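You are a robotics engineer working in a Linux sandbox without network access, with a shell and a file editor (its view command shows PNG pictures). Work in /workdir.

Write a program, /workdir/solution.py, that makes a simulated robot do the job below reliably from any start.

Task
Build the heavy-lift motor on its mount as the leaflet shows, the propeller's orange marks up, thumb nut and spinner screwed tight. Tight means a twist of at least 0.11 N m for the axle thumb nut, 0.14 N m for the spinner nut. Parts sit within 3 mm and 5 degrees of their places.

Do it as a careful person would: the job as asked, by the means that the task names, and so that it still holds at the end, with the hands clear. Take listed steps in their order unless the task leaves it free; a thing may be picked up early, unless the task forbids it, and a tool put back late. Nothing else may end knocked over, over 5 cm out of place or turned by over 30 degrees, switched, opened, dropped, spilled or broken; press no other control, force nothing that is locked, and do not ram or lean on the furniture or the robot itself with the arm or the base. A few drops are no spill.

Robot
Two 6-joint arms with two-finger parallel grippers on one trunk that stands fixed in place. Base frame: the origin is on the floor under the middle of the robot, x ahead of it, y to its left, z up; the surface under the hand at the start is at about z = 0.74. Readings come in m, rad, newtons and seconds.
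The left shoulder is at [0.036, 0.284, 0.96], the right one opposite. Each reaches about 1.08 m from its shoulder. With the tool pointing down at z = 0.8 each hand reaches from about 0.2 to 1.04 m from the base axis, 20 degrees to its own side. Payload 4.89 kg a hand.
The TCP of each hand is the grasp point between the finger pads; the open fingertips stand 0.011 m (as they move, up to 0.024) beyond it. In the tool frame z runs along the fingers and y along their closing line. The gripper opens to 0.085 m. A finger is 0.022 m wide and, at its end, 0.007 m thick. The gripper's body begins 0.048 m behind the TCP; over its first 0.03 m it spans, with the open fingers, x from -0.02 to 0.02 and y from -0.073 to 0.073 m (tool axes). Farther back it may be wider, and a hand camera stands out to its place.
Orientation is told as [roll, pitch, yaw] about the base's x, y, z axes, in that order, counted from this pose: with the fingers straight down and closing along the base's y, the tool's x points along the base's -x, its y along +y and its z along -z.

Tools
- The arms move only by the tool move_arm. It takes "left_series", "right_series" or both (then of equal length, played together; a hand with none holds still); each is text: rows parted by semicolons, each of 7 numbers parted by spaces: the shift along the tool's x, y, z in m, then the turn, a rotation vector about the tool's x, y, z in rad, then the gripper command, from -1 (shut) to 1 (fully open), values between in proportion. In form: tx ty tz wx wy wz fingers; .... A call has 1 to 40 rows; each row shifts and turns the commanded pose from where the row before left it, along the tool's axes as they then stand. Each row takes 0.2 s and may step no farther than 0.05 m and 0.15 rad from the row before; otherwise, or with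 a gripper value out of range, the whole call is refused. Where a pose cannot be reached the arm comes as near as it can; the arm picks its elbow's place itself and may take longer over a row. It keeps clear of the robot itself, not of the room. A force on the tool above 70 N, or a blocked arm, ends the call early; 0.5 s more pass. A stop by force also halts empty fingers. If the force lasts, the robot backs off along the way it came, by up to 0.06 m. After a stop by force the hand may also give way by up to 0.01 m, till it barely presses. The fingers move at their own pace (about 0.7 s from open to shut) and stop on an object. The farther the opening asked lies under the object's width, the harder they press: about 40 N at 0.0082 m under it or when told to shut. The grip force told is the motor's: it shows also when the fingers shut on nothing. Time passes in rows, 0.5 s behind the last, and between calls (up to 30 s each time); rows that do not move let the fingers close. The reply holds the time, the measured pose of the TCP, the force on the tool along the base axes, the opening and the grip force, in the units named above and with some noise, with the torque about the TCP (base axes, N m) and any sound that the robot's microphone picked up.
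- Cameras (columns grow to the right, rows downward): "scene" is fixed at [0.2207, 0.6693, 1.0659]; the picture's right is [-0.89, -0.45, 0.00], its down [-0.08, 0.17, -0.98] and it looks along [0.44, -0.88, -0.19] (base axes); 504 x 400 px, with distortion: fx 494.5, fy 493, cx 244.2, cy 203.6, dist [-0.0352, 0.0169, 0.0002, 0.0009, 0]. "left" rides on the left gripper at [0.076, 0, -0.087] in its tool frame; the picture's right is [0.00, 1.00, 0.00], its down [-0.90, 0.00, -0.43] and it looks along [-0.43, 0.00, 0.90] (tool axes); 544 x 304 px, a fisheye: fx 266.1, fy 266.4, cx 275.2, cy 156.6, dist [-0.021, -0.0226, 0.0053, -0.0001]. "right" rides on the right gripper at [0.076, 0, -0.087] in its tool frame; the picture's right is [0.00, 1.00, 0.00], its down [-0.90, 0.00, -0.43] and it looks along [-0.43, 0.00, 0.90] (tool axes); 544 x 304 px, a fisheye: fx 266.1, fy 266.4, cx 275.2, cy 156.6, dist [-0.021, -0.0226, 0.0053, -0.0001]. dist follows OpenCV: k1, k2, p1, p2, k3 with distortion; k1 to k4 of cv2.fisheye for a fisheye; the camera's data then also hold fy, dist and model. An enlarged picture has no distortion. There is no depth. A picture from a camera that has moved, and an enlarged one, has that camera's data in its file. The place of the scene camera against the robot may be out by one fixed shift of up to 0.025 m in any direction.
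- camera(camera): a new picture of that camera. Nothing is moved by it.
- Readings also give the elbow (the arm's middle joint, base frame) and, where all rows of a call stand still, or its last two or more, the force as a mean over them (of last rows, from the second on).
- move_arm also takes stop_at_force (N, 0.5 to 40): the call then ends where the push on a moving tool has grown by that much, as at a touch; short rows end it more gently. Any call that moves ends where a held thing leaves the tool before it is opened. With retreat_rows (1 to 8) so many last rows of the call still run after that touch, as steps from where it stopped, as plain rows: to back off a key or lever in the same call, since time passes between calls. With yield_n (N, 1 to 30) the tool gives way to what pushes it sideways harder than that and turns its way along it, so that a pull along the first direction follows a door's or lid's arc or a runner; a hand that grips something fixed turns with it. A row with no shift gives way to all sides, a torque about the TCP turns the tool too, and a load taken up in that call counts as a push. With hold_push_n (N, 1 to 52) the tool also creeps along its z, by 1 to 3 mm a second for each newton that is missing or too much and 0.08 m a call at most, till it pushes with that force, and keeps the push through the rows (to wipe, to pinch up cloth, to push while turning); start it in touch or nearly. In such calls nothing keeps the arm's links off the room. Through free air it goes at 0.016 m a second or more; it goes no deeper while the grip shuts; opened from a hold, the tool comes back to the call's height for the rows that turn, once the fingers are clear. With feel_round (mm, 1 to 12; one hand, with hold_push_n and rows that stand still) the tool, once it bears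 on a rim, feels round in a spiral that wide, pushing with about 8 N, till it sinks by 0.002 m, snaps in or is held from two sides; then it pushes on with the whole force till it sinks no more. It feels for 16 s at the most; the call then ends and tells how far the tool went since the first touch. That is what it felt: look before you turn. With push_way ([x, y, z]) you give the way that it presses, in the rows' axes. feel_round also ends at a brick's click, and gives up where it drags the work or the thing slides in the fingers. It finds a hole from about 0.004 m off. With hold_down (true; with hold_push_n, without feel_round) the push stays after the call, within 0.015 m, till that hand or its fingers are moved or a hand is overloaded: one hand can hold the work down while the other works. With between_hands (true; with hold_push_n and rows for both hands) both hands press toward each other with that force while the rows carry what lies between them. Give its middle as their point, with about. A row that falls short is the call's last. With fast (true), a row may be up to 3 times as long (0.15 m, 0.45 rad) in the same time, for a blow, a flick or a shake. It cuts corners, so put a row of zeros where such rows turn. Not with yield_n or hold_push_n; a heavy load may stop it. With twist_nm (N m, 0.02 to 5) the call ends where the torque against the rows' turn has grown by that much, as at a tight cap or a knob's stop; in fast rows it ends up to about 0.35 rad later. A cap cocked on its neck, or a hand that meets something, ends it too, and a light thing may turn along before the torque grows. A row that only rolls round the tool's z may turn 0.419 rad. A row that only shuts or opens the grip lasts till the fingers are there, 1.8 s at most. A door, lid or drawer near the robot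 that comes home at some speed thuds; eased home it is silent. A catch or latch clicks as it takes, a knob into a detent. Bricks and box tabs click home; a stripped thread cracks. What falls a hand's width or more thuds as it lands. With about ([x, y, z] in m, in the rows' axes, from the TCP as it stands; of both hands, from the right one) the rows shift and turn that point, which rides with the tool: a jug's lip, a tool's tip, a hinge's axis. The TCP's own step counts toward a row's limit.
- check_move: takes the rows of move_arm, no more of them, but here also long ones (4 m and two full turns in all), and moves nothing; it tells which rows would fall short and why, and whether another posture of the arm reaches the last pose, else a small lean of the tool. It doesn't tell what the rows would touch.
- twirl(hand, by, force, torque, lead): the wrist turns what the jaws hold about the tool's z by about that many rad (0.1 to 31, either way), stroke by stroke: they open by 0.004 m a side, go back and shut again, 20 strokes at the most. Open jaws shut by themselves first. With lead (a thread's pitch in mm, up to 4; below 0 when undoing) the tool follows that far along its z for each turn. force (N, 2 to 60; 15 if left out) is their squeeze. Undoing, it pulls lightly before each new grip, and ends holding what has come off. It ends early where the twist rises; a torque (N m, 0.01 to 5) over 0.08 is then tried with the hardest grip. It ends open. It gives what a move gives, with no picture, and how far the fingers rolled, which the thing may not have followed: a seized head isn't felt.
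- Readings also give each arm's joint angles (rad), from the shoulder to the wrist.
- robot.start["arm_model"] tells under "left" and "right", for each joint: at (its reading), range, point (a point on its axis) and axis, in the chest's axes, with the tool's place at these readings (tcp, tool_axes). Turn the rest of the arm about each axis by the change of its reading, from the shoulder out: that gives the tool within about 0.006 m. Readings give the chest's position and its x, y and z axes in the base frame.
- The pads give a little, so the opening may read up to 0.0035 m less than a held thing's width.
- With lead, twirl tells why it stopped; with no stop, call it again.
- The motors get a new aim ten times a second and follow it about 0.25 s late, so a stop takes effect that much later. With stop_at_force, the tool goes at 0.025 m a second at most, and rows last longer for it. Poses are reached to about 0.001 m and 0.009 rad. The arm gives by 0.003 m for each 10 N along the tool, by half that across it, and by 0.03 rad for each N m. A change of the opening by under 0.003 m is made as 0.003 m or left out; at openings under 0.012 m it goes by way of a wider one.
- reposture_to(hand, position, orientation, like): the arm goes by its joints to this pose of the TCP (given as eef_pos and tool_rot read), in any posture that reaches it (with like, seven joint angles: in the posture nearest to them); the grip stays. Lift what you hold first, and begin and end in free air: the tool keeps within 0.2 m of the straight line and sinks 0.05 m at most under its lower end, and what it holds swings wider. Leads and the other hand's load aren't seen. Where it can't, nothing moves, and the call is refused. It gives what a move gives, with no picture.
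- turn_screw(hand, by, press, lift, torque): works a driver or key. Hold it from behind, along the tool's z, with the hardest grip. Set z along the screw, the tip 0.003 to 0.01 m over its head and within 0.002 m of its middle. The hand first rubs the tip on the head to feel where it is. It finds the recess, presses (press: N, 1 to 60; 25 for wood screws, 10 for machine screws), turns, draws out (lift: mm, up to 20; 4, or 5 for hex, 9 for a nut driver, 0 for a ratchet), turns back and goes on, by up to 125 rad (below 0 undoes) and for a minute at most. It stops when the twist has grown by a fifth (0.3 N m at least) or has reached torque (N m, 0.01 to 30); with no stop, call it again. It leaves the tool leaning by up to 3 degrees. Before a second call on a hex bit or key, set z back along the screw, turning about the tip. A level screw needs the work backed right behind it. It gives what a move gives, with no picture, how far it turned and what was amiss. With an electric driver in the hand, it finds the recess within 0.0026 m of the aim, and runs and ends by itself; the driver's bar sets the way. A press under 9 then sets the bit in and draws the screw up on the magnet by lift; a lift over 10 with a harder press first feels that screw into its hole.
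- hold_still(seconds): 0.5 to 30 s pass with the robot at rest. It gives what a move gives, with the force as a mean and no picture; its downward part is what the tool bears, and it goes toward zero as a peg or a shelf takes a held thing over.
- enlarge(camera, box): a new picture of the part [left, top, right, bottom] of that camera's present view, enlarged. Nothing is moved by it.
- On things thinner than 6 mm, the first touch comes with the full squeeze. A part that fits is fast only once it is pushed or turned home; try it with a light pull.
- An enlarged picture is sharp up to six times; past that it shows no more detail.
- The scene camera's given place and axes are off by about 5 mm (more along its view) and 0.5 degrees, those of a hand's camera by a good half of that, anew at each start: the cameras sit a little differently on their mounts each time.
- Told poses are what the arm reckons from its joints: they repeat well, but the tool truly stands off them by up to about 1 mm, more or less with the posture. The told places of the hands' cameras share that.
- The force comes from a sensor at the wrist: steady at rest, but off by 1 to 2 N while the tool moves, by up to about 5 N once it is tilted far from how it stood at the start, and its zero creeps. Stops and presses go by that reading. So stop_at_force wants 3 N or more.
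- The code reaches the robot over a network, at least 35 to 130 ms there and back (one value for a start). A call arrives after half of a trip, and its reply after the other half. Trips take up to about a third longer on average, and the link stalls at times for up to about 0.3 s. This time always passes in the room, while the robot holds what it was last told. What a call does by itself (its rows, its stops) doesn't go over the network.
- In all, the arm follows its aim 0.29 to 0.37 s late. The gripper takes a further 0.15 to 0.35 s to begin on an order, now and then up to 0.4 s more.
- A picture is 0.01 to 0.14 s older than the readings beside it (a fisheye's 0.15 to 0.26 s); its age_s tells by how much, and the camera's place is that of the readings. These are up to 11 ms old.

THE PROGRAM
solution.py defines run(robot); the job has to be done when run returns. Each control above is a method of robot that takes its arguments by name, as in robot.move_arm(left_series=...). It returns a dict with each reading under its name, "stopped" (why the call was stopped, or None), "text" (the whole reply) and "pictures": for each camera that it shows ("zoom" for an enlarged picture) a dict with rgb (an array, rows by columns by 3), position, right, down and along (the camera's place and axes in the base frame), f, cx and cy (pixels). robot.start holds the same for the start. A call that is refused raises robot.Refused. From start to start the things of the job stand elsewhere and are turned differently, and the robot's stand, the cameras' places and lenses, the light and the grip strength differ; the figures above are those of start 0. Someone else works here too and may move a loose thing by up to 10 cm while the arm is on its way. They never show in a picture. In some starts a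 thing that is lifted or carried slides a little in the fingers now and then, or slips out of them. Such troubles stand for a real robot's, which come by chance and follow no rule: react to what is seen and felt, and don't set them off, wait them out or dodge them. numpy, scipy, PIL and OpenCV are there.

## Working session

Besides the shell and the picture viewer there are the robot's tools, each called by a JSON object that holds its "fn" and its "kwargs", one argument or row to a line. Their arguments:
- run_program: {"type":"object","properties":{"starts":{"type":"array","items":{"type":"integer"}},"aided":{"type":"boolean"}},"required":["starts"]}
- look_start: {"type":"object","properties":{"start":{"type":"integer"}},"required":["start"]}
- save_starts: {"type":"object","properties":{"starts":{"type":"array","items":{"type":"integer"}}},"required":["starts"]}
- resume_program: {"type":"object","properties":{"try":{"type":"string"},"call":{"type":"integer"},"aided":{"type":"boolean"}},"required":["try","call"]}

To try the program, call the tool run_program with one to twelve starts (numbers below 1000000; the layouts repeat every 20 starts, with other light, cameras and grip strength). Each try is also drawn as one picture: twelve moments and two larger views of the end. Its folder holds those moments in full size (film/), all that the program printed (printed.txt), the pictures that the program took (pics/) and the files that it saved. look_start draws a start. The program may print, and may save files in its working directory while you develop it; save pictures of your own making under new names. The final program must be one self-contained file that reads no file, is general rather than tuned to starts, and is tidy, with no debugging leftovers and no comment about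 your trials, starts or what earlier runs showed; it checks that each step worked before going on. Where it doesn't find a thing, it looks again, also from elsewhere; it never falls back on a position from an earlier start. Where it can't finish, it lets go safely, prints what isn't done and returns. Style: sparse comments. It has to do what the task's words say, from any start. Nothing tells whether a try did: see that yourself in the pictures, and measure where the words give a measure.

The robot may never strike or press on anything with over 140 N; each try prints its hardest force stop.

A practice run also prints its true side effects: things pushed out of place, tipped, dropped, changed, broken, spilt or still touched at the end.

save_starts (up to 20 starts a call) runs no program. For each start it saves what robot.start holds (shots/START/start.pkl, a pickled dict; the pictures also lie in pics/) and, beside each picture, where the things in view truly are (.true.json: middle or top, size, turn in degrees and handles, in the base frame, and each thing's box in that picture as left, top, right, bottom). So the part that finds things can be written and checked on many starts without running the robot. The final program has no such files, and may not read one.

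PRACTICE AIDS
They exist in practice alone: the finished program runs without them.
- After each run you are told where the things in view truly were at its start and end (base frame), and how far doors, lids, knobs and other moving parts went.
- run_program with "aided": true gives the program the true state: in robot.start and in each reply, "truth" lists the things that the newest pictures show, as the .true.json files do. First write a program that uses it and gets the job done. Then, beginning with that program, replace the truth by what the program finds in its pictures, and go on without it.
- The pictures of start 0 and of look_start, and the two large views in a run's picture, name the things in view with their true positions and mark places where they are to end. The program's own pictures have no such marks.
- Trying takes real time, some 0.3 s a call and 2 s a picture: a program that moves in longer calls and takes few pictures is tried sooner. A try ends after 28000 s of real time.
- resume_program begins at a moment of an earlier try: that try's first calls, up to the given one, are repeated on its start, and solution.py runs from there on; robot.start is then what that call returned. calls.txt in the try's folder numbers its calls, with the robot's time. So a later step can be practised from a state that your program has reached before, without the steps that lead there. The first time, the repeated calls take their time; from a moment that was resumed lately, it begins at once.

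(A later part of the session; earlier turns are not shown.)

```bash
cd /workdir && cat src/d_job.py
```

```text
# ---------------------------------------------------------------- the job

@dataclass
class Step:
    name: str
    kind: str
    width: float  # of the part, where the fingers hold it
    waist: float  # the height of that place over its foot
    depth: float  # how far the fingertips reach past that place
    seat: float  # the height of its foot over the table, when it is home
    lead: float = 0.0  # mm a turn
    twist: float = 0.0  # N m that count as tight

    @property
    def shape(self):
        return SHAPES[self.kind]

    @property
    def hang(self):
        """How far its foot lies under the TCP."""
        return fingertip(self.width) + self.waist - self.depth


STEPS = [
    Step("stator", "stator", 0.048, 0.007, 0.005, 0.053),
    Step("lower bearing", "bearing", 0.026, 0.004, 0.003, 0.068),
    Step("spacer", "spacer", 0.017, 0.005, 0.004, 0.076),
    Step("upper bearing", "bearing", 0.026, 0.004, 0.003, 0.086),
    Step("rotor bell", "bell", 0.034, 0.034, 0.010, 0.0535),
    Step("thumb nut", "nut", 0.023, 0.020, 0.004, 0.098, 1.25, 0.11),
    PROPELLER := Step("propeller", "propeller", 0.040, 0.004, 0.003, 0.097),
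    Step("spinner", "spinner", 0.035, 0.012, 0.006, 0.105, 1.5, 0.14),
]
SPARE, PINCH = 0.011, 0.004  # the opening over a part's width to pass it, and under it to hold it
PITCHES = -0.65, 1.1  # how far the hand can lean next to the table
HIGH = 1.06
SURVEY = [((0.40, 0.14), (0.40, -0.24)), ((0.56, 0.30), (0.56, -0.40)), ((0.72, 0.14), (0.72, -0.22))]
WIDER_SURVEY = [((0.32, 0.36), (0.32, -0.42)), ((0.56, 0.10), (0.56, -0.22)), ((0.78, 0.36), (0.78, -0.44))]


@dataclass
class Grip:
    position: np.ndarray
    angles: np.ndarray
    pitch: float  # of the hand, to set the part down upright
    direct: bool  # whether the part can go on the axle as it is held
    cost: float


class Load:
    """A part in the fingers, with its pose in the tool's axes."""

    def __init__(self, hand, step, pose, grip):
        self.step, self.grip = step, grip
        self.pose = Pose((pose.foot - hand.position) @ hand.axes, hand.axes.T @ pose.axes)
        self.points = self.pose.place(body(step.kind))

    def carried_by(self, hand):
        return Pose(hand.position + hand.axes @ self.pose.foot, hand.axes @ self.pose.axes)


def grips(hand, step, pose, points, misses):
    """Ways to take a part that lies among `points`; those of failed tries cost more."""
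    waist = pose.place(UP * step.waist)
    bottom = pose.place(step.shape.points)[:, 2].min()
    points = points[(points[:, 2] > bottom + 1.5 * MM) & (np.linalg.norm(points - waist, axis=1) < 0.3)]
    line = pose.axes[:, 0] if step is PROPELLER else pose.axis
    facing = np.arctan2(*(waist[:2] - hand.base)[::-1])
    yaws = facing + wrap(np.arctan2(line[1], line[0]) + np.radians(np.arange(0, 360, 10)) - facing).clip(-2.9, 2.9)
    asides = (0, 0.007, -0.007) if np.sin(pose.tilt) < 0.55 else (0,)
    wanted = step.depth + 0.002 * np.sin(pose.tilt)
    topple = np.arctan2(step.shape.radius, step.shape.height * 0.7)
    for yaw, lean, aside in product(yaws, (0, 0.25, -0.25, 0.5, -0.5), asides):
        angles = np.array([0, lean, yaw])
        x, y, z = tool_axes(angles).T
        skew = max(abs(y @ pose.axis), abs(y @ line))
        depth = min(wanted, (waist[2] + aside * x[2] - 0.011 * abs(x[2]) - bottom - 0.8 * MM) / -z[2])
        if skew > 0.3 or depth < 0.5 * MM:
            continue
        position = waist + (depth - fingertip(step.width)) * z + aside * x
        reached = hand.reaches(position, angles) and hand.reaches(position - 0.07 * z, angles)
        pitch = wrap(lean - np.arctan2(pose.axis @ heading(yaw), pose.axis[2]))
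        direct = lean == aside == 0 and pose.tilt < 0.001 and pose.foot[2] == TABLE
        clear = min(room(points, hand_boxes(step.width + SPARE), position, angles), 0.02)
        cost = (30 / (1 + clear / MM) + 0.7 * abs(yaw) + 6 * (not direct) + 4 * abs(lean) + 300 * abs(aside)
                + 15 * abs(pitch - np.clip(pitch, *PITCHES)) / topple + 30 * skew + 2 * (wanted - depth) / MM
                + 100 * (not reached) + 5 * sum(abs(angles - miss).max() < 0.24 + 0.3 * (lean == miss[1]) for miss in misses))
        yield Grip(position, angles, np.clip(pitch, *PITCHES), direct, cost)


class Job:
    def __init__(self, robot):
        self.robot, self.table = robot, Table()
        self.hands = [Hand(robot, "left"), Hand(robot, "right")]
        self.working = self.hands[0]
        self.done = []

    # Getting about

    def other(self, hand):
        return self.hands[hand is self.hands[0]]

    def straighten(self, hand):
        """Draws a leaning hand back and points it down."""
        while hand.way_out:
            hand.go(*hand.way_out.pop(), rest=0)
        if abs(hand.angles[1]) > 0.05:
            back, yaw = hand.aim - 0.07 * hand.axes[:, 2], hand.aim_angles[2]
            above = np.r_[back[:2], max(back[2], lowest(self.table.obstacles(), hand.boxes(), back[:2], yaw))]
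            hand.go(above, down(yaw), via=[(back, hand.aim_angles), (above, hand.aim_angles)], step=0.02)

    def travel(self, hand, goal, angles, gap=None):
        """Takes the hand to a pose, over or round what stands in the way."""
        self.straighten(hand)
        points, boxes = self.table.obstacles(), hand.boxes(gap or 0)
        start, end = np.r_[hand.aim, hand.aim_angles[2]], np.r_[goal, angles[2]]
        back = min(start[0], end[0], self.table.mount.xy[0] if self.table.mount else 1)
        ways = []
        for knots in ([start, end], [start, np.r_[back, start[1:]], np.r_[back, end[1:]], end]):
            legs = [np.linspace(a, b, int(max(np.hypot(*(b - a)[:2]) / 0.025, abs(b - a)[3] / 0.13)) + 2)[1:]
                    for a, b in zip(knots, knots[1:])]
            way = np.vstack([start, *legs])
            floor = np.array([lowest(points, boxes, p[:2], p[3]) for p in way])
            ceiling = np.array([hand.ceiling(p[:2]) for p in way])
            way[:, 2] = np.maximum(way[:, 2], floor.max()).clip(max=ceiling)
            ways.append((np.max(floor - ceiling).clip(min=0) * 100 + way[:, 2].max() + 0.02 * len(knots), way))
        way = min(ways, key=lambda way: way[0])[1]
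        hand.go(way[0, :3], step=0.02, rest=0)
        hand.go(goal, angles, via=[(p[:3], down(p[3])) for p in way] + [(way[-1, :3], angles)], gap=gap)

    def hover(self, hand, xy, height, yaw):
        """Takes the open hand over a place, or as near to that as it gets."""
        points, boxes, place = self.table.obstacles(), hand_boxes(FULL_GAP), np.array(xy)
        for _ in range(40):
            if lowest(points, boxes, place, yaw) > height:
                place[0] -= 0.01
            elif hand.ceiling(place) < height:
                place += 0.01 * unit(hand.base - place)
        self.travel(hand, np.r_[place, height], down(yaw), FULL_GAP)

    def park(self, hand):
        place = np.array([0.42, 0.55 * hand.sign, HIGH])
        if np.linalg.norm(hand.aim - place) > 0.02:
            self.travel(hand, place, down(0), None if hand.load else FULL_GAP)

    def call_up(self, hand):
        self.park(self.other(hand))
        self.working = hand
        return hand

    def call_to(self, xy):
        return self.call_up(min(self.hands, key=lambda hand: np.linalg.norm(xy - hand.base)))

    # Looking

    def plan(self, hand):
        if self.table.measured:
            return Plan(hand.look(), hand.solids() + self.table.stack(), self.table.mount)
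        return Plan(hand.look(), hand.solids())

    def survey(self, places):
        plans = []
        for hand in self.hands:
            self.travel(hand, np.r_[hand.aim[:2].clip(max=(0.6, 1)), HIGH], down(0), FULL_GAP)
        for pair in places:
            outward_first = sorted(zip(self.hands, pair), key=lambda go: go[0].sign * (go[0].aim[1] - go[1][1]))
            for hand, xy in outward_first:
                hand.go(np.r_[xy, HIGH], down(0))
                plans.append(self.plan(hand))
        mounts = [find for plan in plans for find in plan.finds if find.kind == "mount"]
        self.table.mount = self.table.mount or max(mounts, key=lambda find: find.weight, default=None)
        self.table.leaflet = self.table.leaflet or find_leaflet(plans)
        if self.table.mount:
            self.table.note(plans)

    def look_over(self, hand, xy, yaw=0.0):
        self.hover(hand, xy, 0.97, yaw)
        plan = self.plan(hand)
        self.table.note([plan])
        return plan

    def look_round_mount(self):
        hand = self.call_to(self.table.mount.xy)
        for yaw in (-2.3, -0.8, 0.8, 2.3):
            self.look_over(hand, hand.axle - 0.02 * heading(yaw)[:2], yaw)

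    def search(self, step):
        """The likeliest place of a part; where none is promising, it looks again."""
        for look in (self.look_round_mount, partial(self.survey, SURVEY), partial(self.survey, WIDER_SURVEY)):
            find = self.table.best(step.kind)
            if find and len(find.misses) < 3:
                return find
            look()
        if not self.table.best(step.kind):
            raise Trouble(f"the {step.name} was not found")
        return self.table.best(step.kind)

    def two_views(self, hand, find, yaw, margin):
        shape, views = SHAPES[find.kind], []
        for turn in sorted((yaw - 0.6, yaw + 0.6), key=lambda turn: abs(turn - hand.aim_angles[2])):
            self.hover(hand, find.xy, 0.92, turn)
            views.append(hand.zoom(find.foot + UP * shape.height / 2, max(shape.radius, shape.height * 0.6) + margin))
        return views

    def locate(self, hand, find):
        """The pose of a loose part, or None where it isn't seen."""
        shape, inward = SHAPES[find.kind], self.table.mount.xy - find.xy
        yaw = np.arctan2(inward[1], inward[0]) if 0.02 < np.linalg.norm(inward) < 0.1 else 0.0
        yaw = np.clip(wrap(yaw + (0, 1.2, -1.2)[len(find.misses) % 3]), -2.0, 2.0)
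        views = self.two_views(hand, find, yaw, 0.025)
        pose = find_pose(views, shape, find.foot, find.yaw)
        if pose.match < 0.4:
            return None
        find.xy = pose.place(UP * shape.height / 2)[:2]
        if pose.tilt < 0.1 and abs(pose.foot[2] - TABLE) < 0.003:
            return Pose(np.r_[find.xy, TABLE], rot(UP * pose.yaw))
        return pose

    def calibrate(self, hand):
        mount = self.table.mount
        for yaws in ((0.0, 1.4, -1.4), (0.3, -1.1, 1.7)):
            pictures = []
            self.travel(hand, np.r_[mount.xy, min(0.97, hand.ceiling(mount.xy))], down(yaws[0]), FULL_GAP)
            hand.look()
            for height, turns in ((hand.aim[2], yaws), (0.89, yaws[::-1])):
                for yaw in turns:
                    hand.go(np.r_[mount.xy, height], down(yaw), rest=2)
                    pictures.append(hand.zoom(np.r_[mount.xy, TABLE + 0.051], 0.05).picture)
            result = calibrate(pictures, mount.xy)
            if result:
                hand.fix, hand.axle = result
                mount.xy = hand.axle
                return
        raise Trouble("the mount could not be measured")

    # Taking a part

    def grasp(self, hand, step, pose, grip):
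        shape, way = step.shape, tool_axes(grip.angles)[:, 2]
        back = way * (pose.place(shape.points)[:, 2].max() + 0.045 - grip.position[2]) / way[2]
        self.travel(hand, grip.position + back, grip.angles, step.width + SPARE)
        if grip.direct:
            view = hand.zoom(pose.place(UP * shape.height / 2), shape.radius + 0.02)
            pose = fit([view], shape, pose, play((4, 4, 0), (0, 0, 0.05)), reach=6)
            if pose.match < 0.4:
                return False
            grip.position[:2] = pose.foot[:2]
        hand.settle(grip.position + back)
        if not hand.move(grip.position, step=0.005, stop_at_force=6):
            short = (grip.position - hand.position) @ way
            if short > step.depth + 0.001:
                return False
            hand.go(hand.aim - 0.0015 * way)
            grip.direct &= short < 0.002
        hand.set_gap(step.width - PINCH)
        held = hand.holds(step.width)
        if held and grip.direct:
            view = hand.zoom(pose.place(UP * shape.height / 2), shape.radius + 0.012)
            pose = fit([view], shape, pose, play((2, 2, 0), (0, 0, 0.05)), reach=4)
            held = pose.match > 0.25 and np.linalg.norm(pose.foot[:2] - hand.position[:2]) < 0.003
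        if held:
            hand.load = Load(hand, step, pose, grip)
        else:
            hand.set_gap(step.width + SPARE)
        return held

    def set_down(self, hand):
        """Stands the held part on a free spot of the table."""
        load, points = hand.load, self.table.obstacles()
        boxes, places = hand.boxes(hand.gap + 0.02, load.grip.pitch), []
        reach = np.vstack([load.points, box_corners(hand_boxes(hand.gap))])
        spots = grid(np.arange(0.44, 0.74, 0.04), hand.sign * np.arange(0, 0.38, 0.04))
        for xy, way in product(spots, (1.2, 1.6, 2.0)):
            angles = np.array([0, load.grip.pitch, hand.sign * (way - np.pi * (load.grip.pitch < 0.1))])
            axes = tool_axes(angles)
            position = np.r_[xy, TABLE - (reach @ axes[2]).min()]
            ground = Plan.sample(self.table.ground, xy + circle(24)[:, :2] * 0.08).mean()
            score = min(room(points, boxes, position, angles), 0.08) + 0.1 * ground
            score += hand.reaches(position, angles) and hand.reaches(position - 0.07 * axes[:, 2], angles)
            places.append((score - 0.03 * np.linalg.norm(xy - hand.aim[:2]), position, angles))
        _, position, angles = max(places, key=lambda place: place[0])
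        self.travel(hand, position + 0.025 * UP, angles)
        if not hand.move(position - 0.002 * UP, step=0.002, stop_at_force=5):
            hand.go(hand.aim + MM * UP)
        pose = load.carried_by(hand)
        self.table.loose.append(Find(load.step.kind, pose.place(UP * load.step.shape.height / 2)[:2], 5, pose.yaw))
        hand.release()
        self.straighten(hand)

    def fetch(self, step):
        """Returns a hand that holds the part upright; one that lies or is hemmed in is first stood in the open."""
        for _ in range(10):
            find = self.search(step)
            self.swing_blades_off(find)
            hand = self.call_to(find.xy)
            self.look_over(hand, find.xy)
            if find not in self.table.loose:
                continue
            pose = self.locate(hand, find)
            ways = grips(hand, step, pose, self.table.obstacles(but=find), find.misses) if pose else []
            grip = min(ways, key=lambda grip: grip.cost, default=None)
            note("grip", step.name, pose and (pose.foot, round(pose.tilt, 2)), grip and (grip.angles, round(grip.pitch, 2), grip.direct, round(grip.cost, 1)))
            if not grip or not self.grasp(hand, step, pose, grip):
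                find.misses.append(grip.angles if grip else np.full(3, np.inf))
                continue
            self.table.forget(find)
            if grip.direct:
                return hand
            self.set_down(hand)
        raise Trouble(f"the {step.name} could not be taken up")

    # Putting it on

    def has_slid(self, hand):
        shape, pose = hand.load.step.shape, hand.load.carried_by(hand)
        view = hand.zoom(pose.place(UP * shape.height / 2), shape.radius + 0.016)
        seen = fit([view], shape, pose, np.c_[view.axes[:, :2].T * 0.003, np.zeros((2, 3))], reach=7)
        return seen.match < 0.15 or abs((seen.foot - pose.foot) @ view.axes[:, 1]) > 1.4 * MM

    def lower(self, hand, step, wary):
        """Threads the held part on the axle until it bears, and lets go of it."""
        top = TABLE + self.table.top()
        turn = wrap(self.table.mount.yaw + np.pi / 2 - hand.load.carried_by(hand).yaw, np.pi)
        yaw = hand.aim_angles[2] + turn if step is PROPELLER else 0.0
        self.travel(hand, np.r_[hand.axle, top + 0.022 + step.hang], down(wrap(yaw)))
        if wary and self.has_slid(hand):
            raise Trouble(f"the {step.name} has slid in the fingers")
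        offset = hand.position - hand.load.carried_by(hand).foot
        hand.settle(np.r_[hand.axle, top + 0.007] + offset, step=0.01)
        for aside in (np.zeros(3), *circle(6) * 0.0012, *circle(6) * 0.0022):
            if aside.any():
                hand.go(np.r_[hand.axle, hand.aim[2] - offset[2] + 0.003] + offset + aside, step=0.002)
            hand.move(np.r_[hand.aim[:2], TABLE + step.seat - 0.004 + offset[2]], step=0.002,
                      stop_at_force=4 if step.lead else 6)
            over = hand.position[2] - offset[2] - TABLE - step.seat
            note("lowered", step.name, round(over / MM, 1))
            if over < (0.014 if step.lead else 0.007) or not hand.holds(step.width):
                hand.release()
                return
        raise Trouble(f"the {step.name} catches on the axle")

    def is_on(self, step, yaw=0.0):
        """Looks whether a part is on the axle: home, or on its thread."""
        hand = self.call_up(self.working)
        self.table.loose = [find for find in self.table.loose if not find.base]
        part = self.table.built[step.name] = Find(step.kind, hand.axle, base=step.seat + 0.003 * bool(step.lead))
        if step is PROPELLER:
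            part.yaw = self.blade_yaw(hand) or 0.0
        views = self.two_views(hand, part, yaw, 0.022)
        pose = fit(views, step.shape, Pose(part.foot, rot(UP * part.yaw)), play((2, 2, 5), (0.03, 0.03, 0.1)), reach=5)
        over = pose.foot[2] - TABLE - step.seat
        upright = pose.match > 0.48 and pose.tilt < 0.087 and np.linalg.norm(pose.foot[:2] - hand.axle) < 0.0025
        note("is_on", step.name, "match %.2f tilt %.3f over %.1f" % (pose.match, pose.tilt, over / MM), (pose.foot[:2] - hand.axle) / MM)
        if upright and -0.0025 < over < (0.009 if step.lead else 0.0025):
            part.base = step.seat + over * bool(step.lead)
            return True
        del self.table.built[step.name]
        pose = find_pose(views, step.shape, part.foot + 0.008 * UP, part.yaw)
        bottom = pose.place(step.shape.points)[:, 2].min() - TABLE
        note("astray", step.name, "match %.2f tilt %.3f bottom %.1f" % (pose.match, pose.tilt, bottom / MM), (pose.foot[:2] - hand.axle) / MM)
        if pose.match > 0.58 and bottom > step.seat - 0.003:
            self.table.loose.append(Find(step.kind, pose.place(UP * step.shape.height / 2)[:2], 10, pose.yaw, bottom))
        return False

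    def take_hold(self, hand, step, yaw):
        """Grips a part that is on the axle."""
        self.travel(hand, np.r_[hand.axle, TABLE + self.table.top() + 0.035], down(yaw), step.width + SPARE)
        hand.settle(np.r_[hand.axle, hand.aim[2]])
        hand.go(np.r_[hand.aim[:2], TABLE + self.table.built[step.name].base + step.hang], step=0.005, stop_at_force=6)
        hand.set_gap(step.width - PINCH)
        if not hand.holds(step.width):
            raise Trouble(f"the fingers missed the {step.name} on the axle")

    # The propeller's blades

    def blade_yaw(self, hand):
        self.hover(hand, hand.axle, 0.97, 0.0)
        plan = Plan(hand.look(), hand.solids(), height=PROPELLER.seat + PROPELLER.waist)
        return plan.blade_yaw(plan.other, hand.axle, 0.07)

    def turn_blades(self, goal, leeway):
        hand, propeller = self.call_up(self.working), self.table.built[PROPELLER.name]
        for _ in range(4):
            yaw = self.blade_yaw(hand)
            note("blades", yaw, goal)
            if yaw is None:
                break
            propeller.yaw, turn = yaw, wrap(goal - yaw, np.pi)
            if abs(turn) < leeway:
                return
            self.take_hold(hand, PROPELLER, wrap(yaw + turn / 2, np.pi) - turn / 2)
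            hand.go(angles=hand.aim_angles + down(turn), rest=3)
            hand.release()
            propeller.yaw = goal
        raise Trouble("the propeller could not be turned")

    def swing_blades_off(self, find):
        propeller = self.table.built.get(PROPELLER.name)
        if propeller and not find.base:
            along, across = abs(turned(find.xy - propeller.xy, -propeller.yaw))
            if along < BLADE + 0.04 and across < min(0.06 + 0.03 * len(find.misses), along):
                self.turn_blades(np.arctan2(*(find.xy - propeller.xy)[::-1]) + np.pi / 2, 0.3)

    # Screwing

    def hold_bell(self, hand):
        """Grips the bell's rim from the side, under the blades, so that it can't spin."""
        angles = np.array([0, -1.1, 0])
        way = tool_axes(angles)[:, 2]
        position = np.r_[hand.axle, TABLE + 0.065] - 0.008 * way
        for pose in ((np.r_[hand.axle + (-0.2, 0.2 * hand.sign), 1.0], angles / 2),
                     (position - 0.09 * way + 0.06 * UP, angles), (position - 0.07 * way, angles)):
            hand.go(*pose, gap=FULL_GAP, rest=0)
            hand.way_out.append(pose)
        hand.go(position, step=0.005, stop_at_force=8)
        hand.set_gap(SHUT)
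        if not hand.holds(2 * SHAPES["bell"].radius):
            raise Trouble("the fingers missed the rotor bell")

    def screw(self, step):
        hand, holder = self.working, self.other(self.working)
        if step.kind == "spinner":
            self.turn_blades(np.pi / 2, 0.25)
        self.take_hold(hand, step, 0.0)
        if step.kind == "spinner":
            self.hold_bell(holder)
        for _ in range(3):
            hand.twirl(by=31, force=15, torque=1.5 * step.twist, lead=step.lead)
            if hand.stopped:
                break
        tight = hand.meets_twist(step.width, 1.25 * step.twist)
        note("twist", step.name, tight, 1)
        hand.release()
        holder.release()
        if not (self.is_on(step) and self.table.built[step.name].base < step.seat + 0.0025 and tight):
            raise Trouble(f"the {step.name} is not screwed tight")

    # The whole

    def clear(self):
        """Puts down what is held, and takes the hands away."""
        for hand in sorted(self.hands, key=lambda hand: -len(hand.way_out)):
            if hand.load and hand.holds(hand.load.step.width):
                self.set_down(hand)
            lost = hand.load
            hand.release()
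            if lost:
                self.look_over(hand, hand.position[:2])
            self.park(hand)

    def persist(self, action, tries):
        for attempt in range(tries):
            try:
                if attempt:
                    self.clear()
                return action(attempt)
            except (Trouble, self.robot.Refused) as trouble:
                note("TROUBLE", trouble)
                if attempt == tries - 1:
                    raise

    def prepare(self, attempt):
        self.survey(WIDER_SURVEY if attempt % 2 else SURVEY)
        mount = self.table.mount
        if not mount or not self.table.leaflet and not attempt:
            raise Trouble("the mount or the leaflet was not found")
        for hand in self.hands:
            self.calibrate(self.call_up(hand))
        mount.yaw = self.look_over(self.working, mount.xy + (0.03, 0)).plate_yaw(mount.xy)
        self.table.measured = True

    def build(self, step, attempt):
        if not (attempt and self.is_on(step)):
            self.lower(self.fetch(step), step, wary=attempt < 3)
            if not (self.is_on(step) or self.is_on(step, 1.4)):
                raise Trouble(f"the {step.name} is not in its place")
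        if step.lead:
            self.screw(step)

    def do_all(self):
        self.persist(self.prepare, 3)
        for step in STEPS:
            self.persist(partial(self.build, step), 6)
            self.done.append(step.name)
        self.persist(lambda _: self.turn_blades(self.table.mount.yaw + np.pi / 2, 0.045), 2)


def note(*words):
    pass


def run(robot):
    job = Job(robot)
    try:
        job.do_all()
        print("The motor is built.")
    except Exception as trouble:
        undone = [step.name for step in STEPS if step.name not in job.done]
        print(f"Stopped: {trouble}. Not done: {', '.join(undone) or 'lining up the propeller'}.")
    try:
        job.persist(lambda _: job.clear(), 2)
    except (Trouble, robot.Refused) as trouble:
        print(f"The hands are not clear: {trouble}.")
```

```bash
cd /workdir && cat src/a_vision.py
```

```text
"""Builds the heavy-lift motor on its mount, in the order of the leaflet."""
from dataclasses import dataclass, field
from functools import cached_property, partial
from itertools import product

import cv2
import numpy as np
from scipy import ndimage
from scipy.optimize import least_squares
from scipy.spatial.transform import Rotation

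MM = 0.001
TABLE = 0.74
UP = np.array([0.0, 0.0, 1.0])
TABLE_COLOUR = np.array([110, 140, 118], np.float32)


def rot(vector):
    return Rotation.from_rotvec(vector).as_matrix()


def unit(v):
    return v / np.maximum(np.linalg.norm(v, axis=-1, keepdims=True), 1e-12)


def wrap(angle, period=2 * np.pi):
    return (angle + period / 2) % period - period / 2


def heading(angle):
    return np.array([np.cos(angle), np.sin(angle), 0.0])


def grid(xs, ys):
    return np.stack(np.meshgrid(xs, ys, indexing="ij"), -1).reshape(-1, 2)


# ---------------------------------------------------------------- shapes

@dataclass
class Shape:
    """A turned part, in mm: its half section, and the edges that it shows in a picture."""
    section: list
    outline: str = None
    rings: tuple = ()  # (cue, radius, height, +1 if the cue is stronger inside)
    marks: tuple = ()  # red patches on top: (x from, x to, half width)
    rests: tuple = (0.35,)  # tilts at which it may come to lie

    def __post_init__(self):
        self.section = np.array(self.section, float)
        self.radius, self.height = self.section.max(0) * MM
        self.points = np.vstack([circle(24) * r + UP * z for r, z in self.section * MM])
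        self.solid = np.zeros((1200, 400), np.uint8)
        cv2.fillPoly(self.solid, [np.round(self.section * 10).astype(np.int32)], 1)

    def blocks(self, points, ways, steps):
        p = (points[:, None] + steps[None, :, None] * ways[:, None]) * 10
        r, z = np.hypot(p[..., 0], p[..., 1]).round().astype(int), p[..., 2].round().astype(int)
        inside = (r < 400) & (z >= 0) & (z < 1200)
        return (inside & (self.solid[z.clip(0, 1199), r.clip(0, 399)] > 0)).any(1)

    def contour(self, eye):
        """Points, tangents and normals where the surface turns away from the eye."""
        sides = unit(np.roll(self.section, -1, 0) - self.section)
        normals = np.c_[sides[:, 1], -sides[:, 0]]
        found = []
        for i, (r, z) in enumerate(self.section):
            if r > 0:
                out = circle(int(5 * r) + 20)
                points = out * r + UP * z
                a, b = (out * n[0] + UP * n[1] for n in (normals[i - 1], normals[i]))
                fa, fb = (((eye - points) * n).sum(1) for n in (a, b))
                normal = unit(a * abs(fb)[:, None] + b * abs(fa)[:, None])
                found.append(np.c_[points, np.cross(UP, out), normal][fa * fb < 0])
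            nr, nz = normals[i]
            cos = (r + nz * (z - eye[2]) / nr) / np.hypot(*eye[:2]) if abs(nr) > 0.05 else 2
            length = np.linalg.norm(self.section[(i + 1) % len(sides)] - (r, z))
            for sign in (-1, 1) if abs(cos) < 1 else ():
                out = heading(np.arctan2(eye[1], eye[0]) + sign * np.arccos(cos))
                along = out * sides[i, 0] + UP * sides[i, 1]
                for s in np.arange(0.7, length, 1.4):
                    found.append(np.r_[out * r + UP * z + along * s, along, out * nr + UP * nz][None])
        found = np.vstack(found)
        beside = found[:, :3] + 0.3 * found[:, 6:]
        return found[~self.blocks(beside, unit(eye - beside), np.arange(-70, 70, 0.7))]

    def edges(self, eye):
        """Visible edges as (cue, rows of point, tangent, way in which the cue falls), in m."""
        eye = eye / MM
        found = [(self.outline, self.contour(eye))] if self.outline else []
        lines = [(cue, circle(72) * r + UP * z, circle(72) * sign) for cue, r, z, sign in self.rings]
        for start, end, half in self.marks:
            corners = np.array([(start, -half), (end, -half), (end, half), (start, half)])
            for a, b in zip(corners, np.roll(corners, -1, 0)):
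                points = np.linspace(np.r_[a, self.height / MM], np.r_[b, self.height / MM], int(2 * np.hypot(*b - a)))
                lines.append(("red", points[1:-1], np.tile(unit(np.cross([*b - a, 0], UP)), (len(points) - 2, 1))))
        for cue, points, out in lines:
            hidden = self.blocks(points, unit(eye - points), np.arange(2.5, 70, 0.7))
            found.append((cue, np.c_[points, np.cross(UP, out), out][~hidden]))
        return [(cue, np.c_[e[:, :3] * MM, e[:, 3:]]) for cue, e in found if len(e)]


def circle(count):
    a = np.linspace(0, 2 * np.pi, count, endpoint=False)
    return np.c_[np.cos(a), np.sin(a), np.zeros(count)]


def ring_section(bore, radius, height, edge=0.5):
    return [(bore, 0), (radius - edge, 0), (radius, edge), (radius, height - edge),
            (radius - edge, height), (bore, height)]


SHAPES = {
    "mount": Shape([(0, 49), (28.2, 49), (28.5, 49.3), (28.5, 52.7), (28.2, 53), (0, 53)], "dark"),
    "stator": Shape(ring_section(11.3, 24, 13), rings=[("red", 14.4, 13.2, -1), ("red", 22.3, 12.3, 1)]),
    "bearing": Shape(ring_section(5.1, 13, 8), rings=[("red", 7.35, 8, -1), ("red", 11, 8, 1)]),
    "spacer": Shape(ring_section(5.2, 8.5, 10), "blue", rests=(0.45, 1.57)),
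    "bell": Shape([(26, 0), (28.4, 0), (28.4, 17), (27.4, 18), (16.8, 18), (16.8, 43.5), (13, 43.5),
                   (13, 56), (12, 57), (10.4, 57), (9.7, 56.3), (9.7, 44), (6, 44), (6, 41), (13.3, 41),
                   (13.3, 15), (26, 15)], "dark", [("dark", 9.7, 56.3, 1)], rests=(0.25, 1.95)),
    "nut": Shape([(4.2, 0), (8.5, 0), (9, 0.5), (9, 15), (11, 15), (11.6, 15.6), (11.6, 24.7),
                  (10.8, 25.5), (4.2, 25.5)], "yellow", [("dark", 4.2, 25.5, 1)], rests=(0.35, 1.45, 3.14)),
    "propeller": Shape(ring_section(13.3, 20, 8), marks=[(15.2, 18.8, 4), (-18.8, -15.2, 4)]),
    "spinner": Shape([(13.5, 0), (17, 0), (17.5, 0.5), (17.5, 19), (15.8, 25), (10.5, 32.5), (4, 36.2),
                      (0, 37), (0, 22), (13.5, 22)], "red", rests=(0.3, 1.6, 2.15)),
}


# ---------------------------------------------------------------- pictures

class View:
    """A picture, with the camera's place put right by `fix` (turn and shift in its own axes)."""

    def __init__(self, picture, fix, gain=1.0):
        self.picture, self.gain, self.cues = picture, gain, {}
        u, _, v = np.linalg.svd(np.c_[picture["right"], picture["down"], picture["along"]])
        self.axes = u @ v @ rot(fix[:3])
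        self.eye = picture["position"] + u @ v @ fix[3:]

    def project(self, points):
        p = self.picture
        x, y, z = ((np.atleast_2d(points) - self.eye) @ self.axes).T
        scale = 1 / np.maximum(z, 1e-6)
        if p.get("model") == "fisheye":
            r = np.maximum(np.hypot(x, y), 1e-9)
            t = np.arctan2(r, z)
            scale = t * np.polyval([*p["dist"][::-1], 1], np.minimum(t, 1.3) ** 2) / r
        return np.c_[p["cx"] + p["f"] * x * scale, p["cy"] + p.get("fy", p["f"]) * y * scale]

    def pixels_per_mm(self, point):
        return self.picture["f"] * MM / ((point - self.eye) @ self.axes[:, 2])

    def cue(self, name):
        if name not in self.cues:
            rgb = cv2.GaussianBlur(self.picture["rgb"].astype(np.float32), (0, 0), 1.0)
            self.cues[name] = colour_cue(rgb * np.float32(self.gain), name)
        return self.cues[name]

    def slopes(self, name, scale):
        """How a cue changes along the rows and the columns, per mm; `scale` is in pixels per mm."""
        if (name, scale) not in self.cues:
            soft = cv2.GaussianBlur(self.cue(name), (0, 0), 0.7 * scale)
            self.cues[name, scale] = [np.pad(d * scale, 1) for d in np.gradient(soft)[::-1]]
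        return self.cues[name, scale]


def colour_cue(rgb, name):
    r, g, b = np.moveaxis(rgb, -1, 0)
    total = r + g + b + 30
    if name == "red":
        return np.minimum((r - g) / total, 0.3)
    if name == "blue":
        return np.minimum((b - (r + g) / 2) / total, 0.3)
    if name == "yellow":
        return np.minimum((r - b) / total, 0.25)
    return -np.sqrt(total / 765)


def table_gain(picture):
    rgb = picture["rgb"].reshape(-1, 3).astype(np.float32)
    green = (rgb[:, 1] > 1.1 * rgb[:, 0]) & (rgb[:, 1] > rgb[:, 2]) & (rgb[:, 1] > 40)
    return TABLE_COLOUR / np.median(rgb[green], 0) if green.sum() > 500 else np.ones(3)


@dataclass
class Pose:
    """A part's foot and axes, with the share of its edges that a picture bore out."""
    foot: np.ndarray
    axes: np.ndarray = field(default_factory=lambda: np.eye(3))
    match: float = 0.0

    @property
    def axis(self):
        return self.axes[:, 2]

    @property
    def tilt(self):
        return np.arccos(np.clip(self.axis[2], -1, 1))

    @property
    def yaw(self):
        return np.arctan2(self.axes[1, 0], self.axes[0, 0])

    def place(self, points):
        return self.foot + points @ self.axes.T


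def expected_edges(view, shape, pose):
    """Yields (cue, points of the part, their pixels, picture normals)."""
    rows, columns = view.picture["rgb"].shape[:2]
    for cue, e in shape.edges((view.eye - pose.foot) @ pose.axes):
        uv, along, out = (view.project(pose.place(e[:, :3] + 1e-4 * d)) for d in (0, e[:, 3:6], e[:, 6:]))
        normal = unit((along - uv)[:, ::-1] * [1, -1])
        normal *= np.sign((normal * (out - uv)).sum(1))[:, None]
        seen = ((uv > 3) & (uv < [columns - 4, rows - 4])).all(1)
        if seen.any():
            yield cue, e[seen, :3], uv[seen], normal[seen]


def measure_edges(view, shape, pose, width):
    """Seeks each expected edge within `width` mm across it: (points, pixels, normals, contrast)."""
    scale = view.pixels_per_mm(pose.foot)
    steps = np.arange(-width - 0.3, width + 0.3, 0.05)
    found = [(np.zeros((0, 3)), np.zeros((0, 2)), np.zeros((0, 2)), np.zeros(0))]
    for cue, points, uv, normal in expected_edges(view, shape, pose):
        line = uv[:, None] + scale * steps[None, :, None] * normal[:, None]
        values = ndimage.map_coordinates(view.cue(cue), [line[..., 1], line[..., 0]], order=1, mode="nearest")
        fall = -ndimage.gaussian_filter1d(values, 3, axis=1, order=1) / 0.05
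        best = (fall * (1 - 0.4 * (steps / steps[0]) ** 2)).argmax(1)
        found.append((points, uv + scale * steps[best, None] * normal, normal, fall[np.arange(len(best)), best]))
    return [np.concatenate(column) for column in zip(*found)]


def best_shift(view, shape, pose, reach):
    """The shift across the view, up to `reach` mm, at which the part's edges fit best, and how well."""
    scale = view.pixels_per_mm(pose.foot)
    shifts = grid(*[np.arange(-reach, reach + 0.1, 0.8)] * 2)
    score, count = np.zeros(len(shifts)), 30
    for cue, _, uv, normal in expected_edges(view, shape, pose):
        du, dv = view.slopes(cue, max(round(scale), 1))
        at = (uv[None, ::2] + scale * shifts[:, None] + 1.5).astype(int)
        u, v = at[..., 0].clip(0, du.shape[1] - 1), at[..., 1].clip(0, du.shape[0] - 1)
        score += (-du[v, u] * normal[::2, 0] - dv[v, u] * normal[::2, 1]).clip(-0.02, 0.05).sum(1)
        count += u.shape[1]
    return view.axes[:, :2] @ shifts[score.argmax()] * MM, score.max() / count


def fit(views, shape, pose, freedom, reach=0):
    """Fits a part to pictures. `freedom` has a row (shift, turn) of usual size for each way it may be off."""
    freedom = np.array(freedom, float)
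    middle = UP * shape.height / 2

    def moved(x):
        shift, turn = np.split(x @ freedom, 2)
        axes = rot(turn) @ pose.axes
        return Pose(pose.place(middle) + shift - axes @ middle, axes)

    def misses(x, edges):
        now = moved(x)
        return np.concatenate([[], *(((view.project(now.place(points)) - pixels) * normals).sum(1)
                                     / view.pixels_per_mm(pose.foot) for view, points, pixels, normals in edges)])

    def solve(x, edges, spread):
        return least_squares(lambda x: np.r_[misses(x, edges) / spread, x / np.sqrt(0.1 + 0.1 * spread)],
                             x, loss=robust(len(x)), ftol=1e-4).x

    def measured(x, width, contrast):
        found = [(view, *measure_edges(view, shape, moved(x), width)) for view in views]
        return [(view, *(a[c > contrast] for a in rest)) for view, *rest, c in found], sum(len(e[1]) for e in found)

    x = np.zeros(len(freedom))
    if reach:
        edges = []
        for view in views:
            shift = best_shift(view, shape, pose, reach)[0]
            edges += [(view, p, view.project(pose.place(p) + shift), n) for _, p, _, n in expected_edges(view, shape, pose)]
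        x = solve(x, edges, 0.3)
    for width in (2.0, 1.3, 0.8, 0.5):
        x = solve(x, measured(x, width, 0.025)[0], width / 4)
    result = moved(x)
    edges, count = measured(x, 1.5, 0.04)
    result.match = (abs(misses(x, edges)) < max(0.45, 0.025 * shape.radius / MM)).sum() / max(count, 40 * len(views))
    return result


def robust(count):
    """Cauchy loss, but plain squares for the last `count` errors."""
    def loss(z):
        rho = np.array([z, np.ones_like(z), np.zeros_like(z)])
        e = z[:-count]
        rho[:, :-count] = np.log1p(e), 1 / (1 + e), -1 / (1 + e) ** 2
        return rho
    return loss


def play(shift, turn=(0, 0, 0)):
    """Freedom along (mm) and about (rad) the base's axes."""
    rows = np.diag([*np.multiply(shift, MM), *turn])
    return rows[rows.any(1)]


def find_pose(views, shape, spot, yaw):
    """How a loose part lies on a spot: upright, or as it may have come to rest after a fall."""
    def resting(tilt, way=0.0):
        pose = Pose(np.zeros(3), rot(heading(way) * tilt) @ rot(UP * yaw))
        pose.foot = spot - np.r_[pose.axis[:2] * shape.height / 2, pose.place(shape.points)[:, 2].min()]
        return pose

    def fitted(guess):
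        return fit(views, shape, guess, play((15, 15, 8), (0.15, 0.15, 0.15)), reach=16)

    poses = [fitted(resting(0))]
    if poses[0].match < 0.7:
        guesses = [resting(tilt, way) for tilt in shape.rests
                   for way in np.linspace(0, 2 * np.pi, 1 + int(30 * np.sin(tilt)), endpoint=False)]
        guesses.sort(key=lambda guess: -sum(best_shift(view, shape, guess, 16)[1] for view in views))
        poses += map(fitted, guesses[:6])
    return max(poses, key=lambda pose: pose.match)


def calibrate(pictures, centre):
    """Finds the camera's error and the axle's place from pictures of the mount's dark disc."""
    disc, seen = SHAPES["mount"], []
    for picture in pictures:
        view = View(picture, np.zeros(6))
        pose = fit([view], disc, Pose(np.r_[centre, TABLE]), play((10, 10, 10)), reach=14)
        if pose.match > 0.5:
            points, pixels, normals, contrast = measure_edges(view, disc, pose, 0.5)
            seen.append((picture, *(a[contrast > 0.04] for a in (points, pixels, normals))))
    if len(seen) < max(len(pictures) - 1, 4):
        return None

    def errors(x):
        rows = []
        for picture, points, pixels, normals in seen:
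            view, foot = View(picture, x[:6]), np.r_[x[6:], TABLE]
            rows.append(((view.project(points + foot) - pixels) * normals).sum(1) / view.pixels_per_mm(foot))
        return np.r_[np.concatenate(rows) / 0.3, x[:3] / 0.002, x[3:6] / 0.002]

    x = least_squares(errors, np.r_[np.zeros(6), centre], x_scale=MM).x
    result = least_squares(errors, x, x_scale=MM, loss=robust(6))
    return (result.x[:6], result.x[6:]) if np.median(abs(result.fun)) < 1 else None
```

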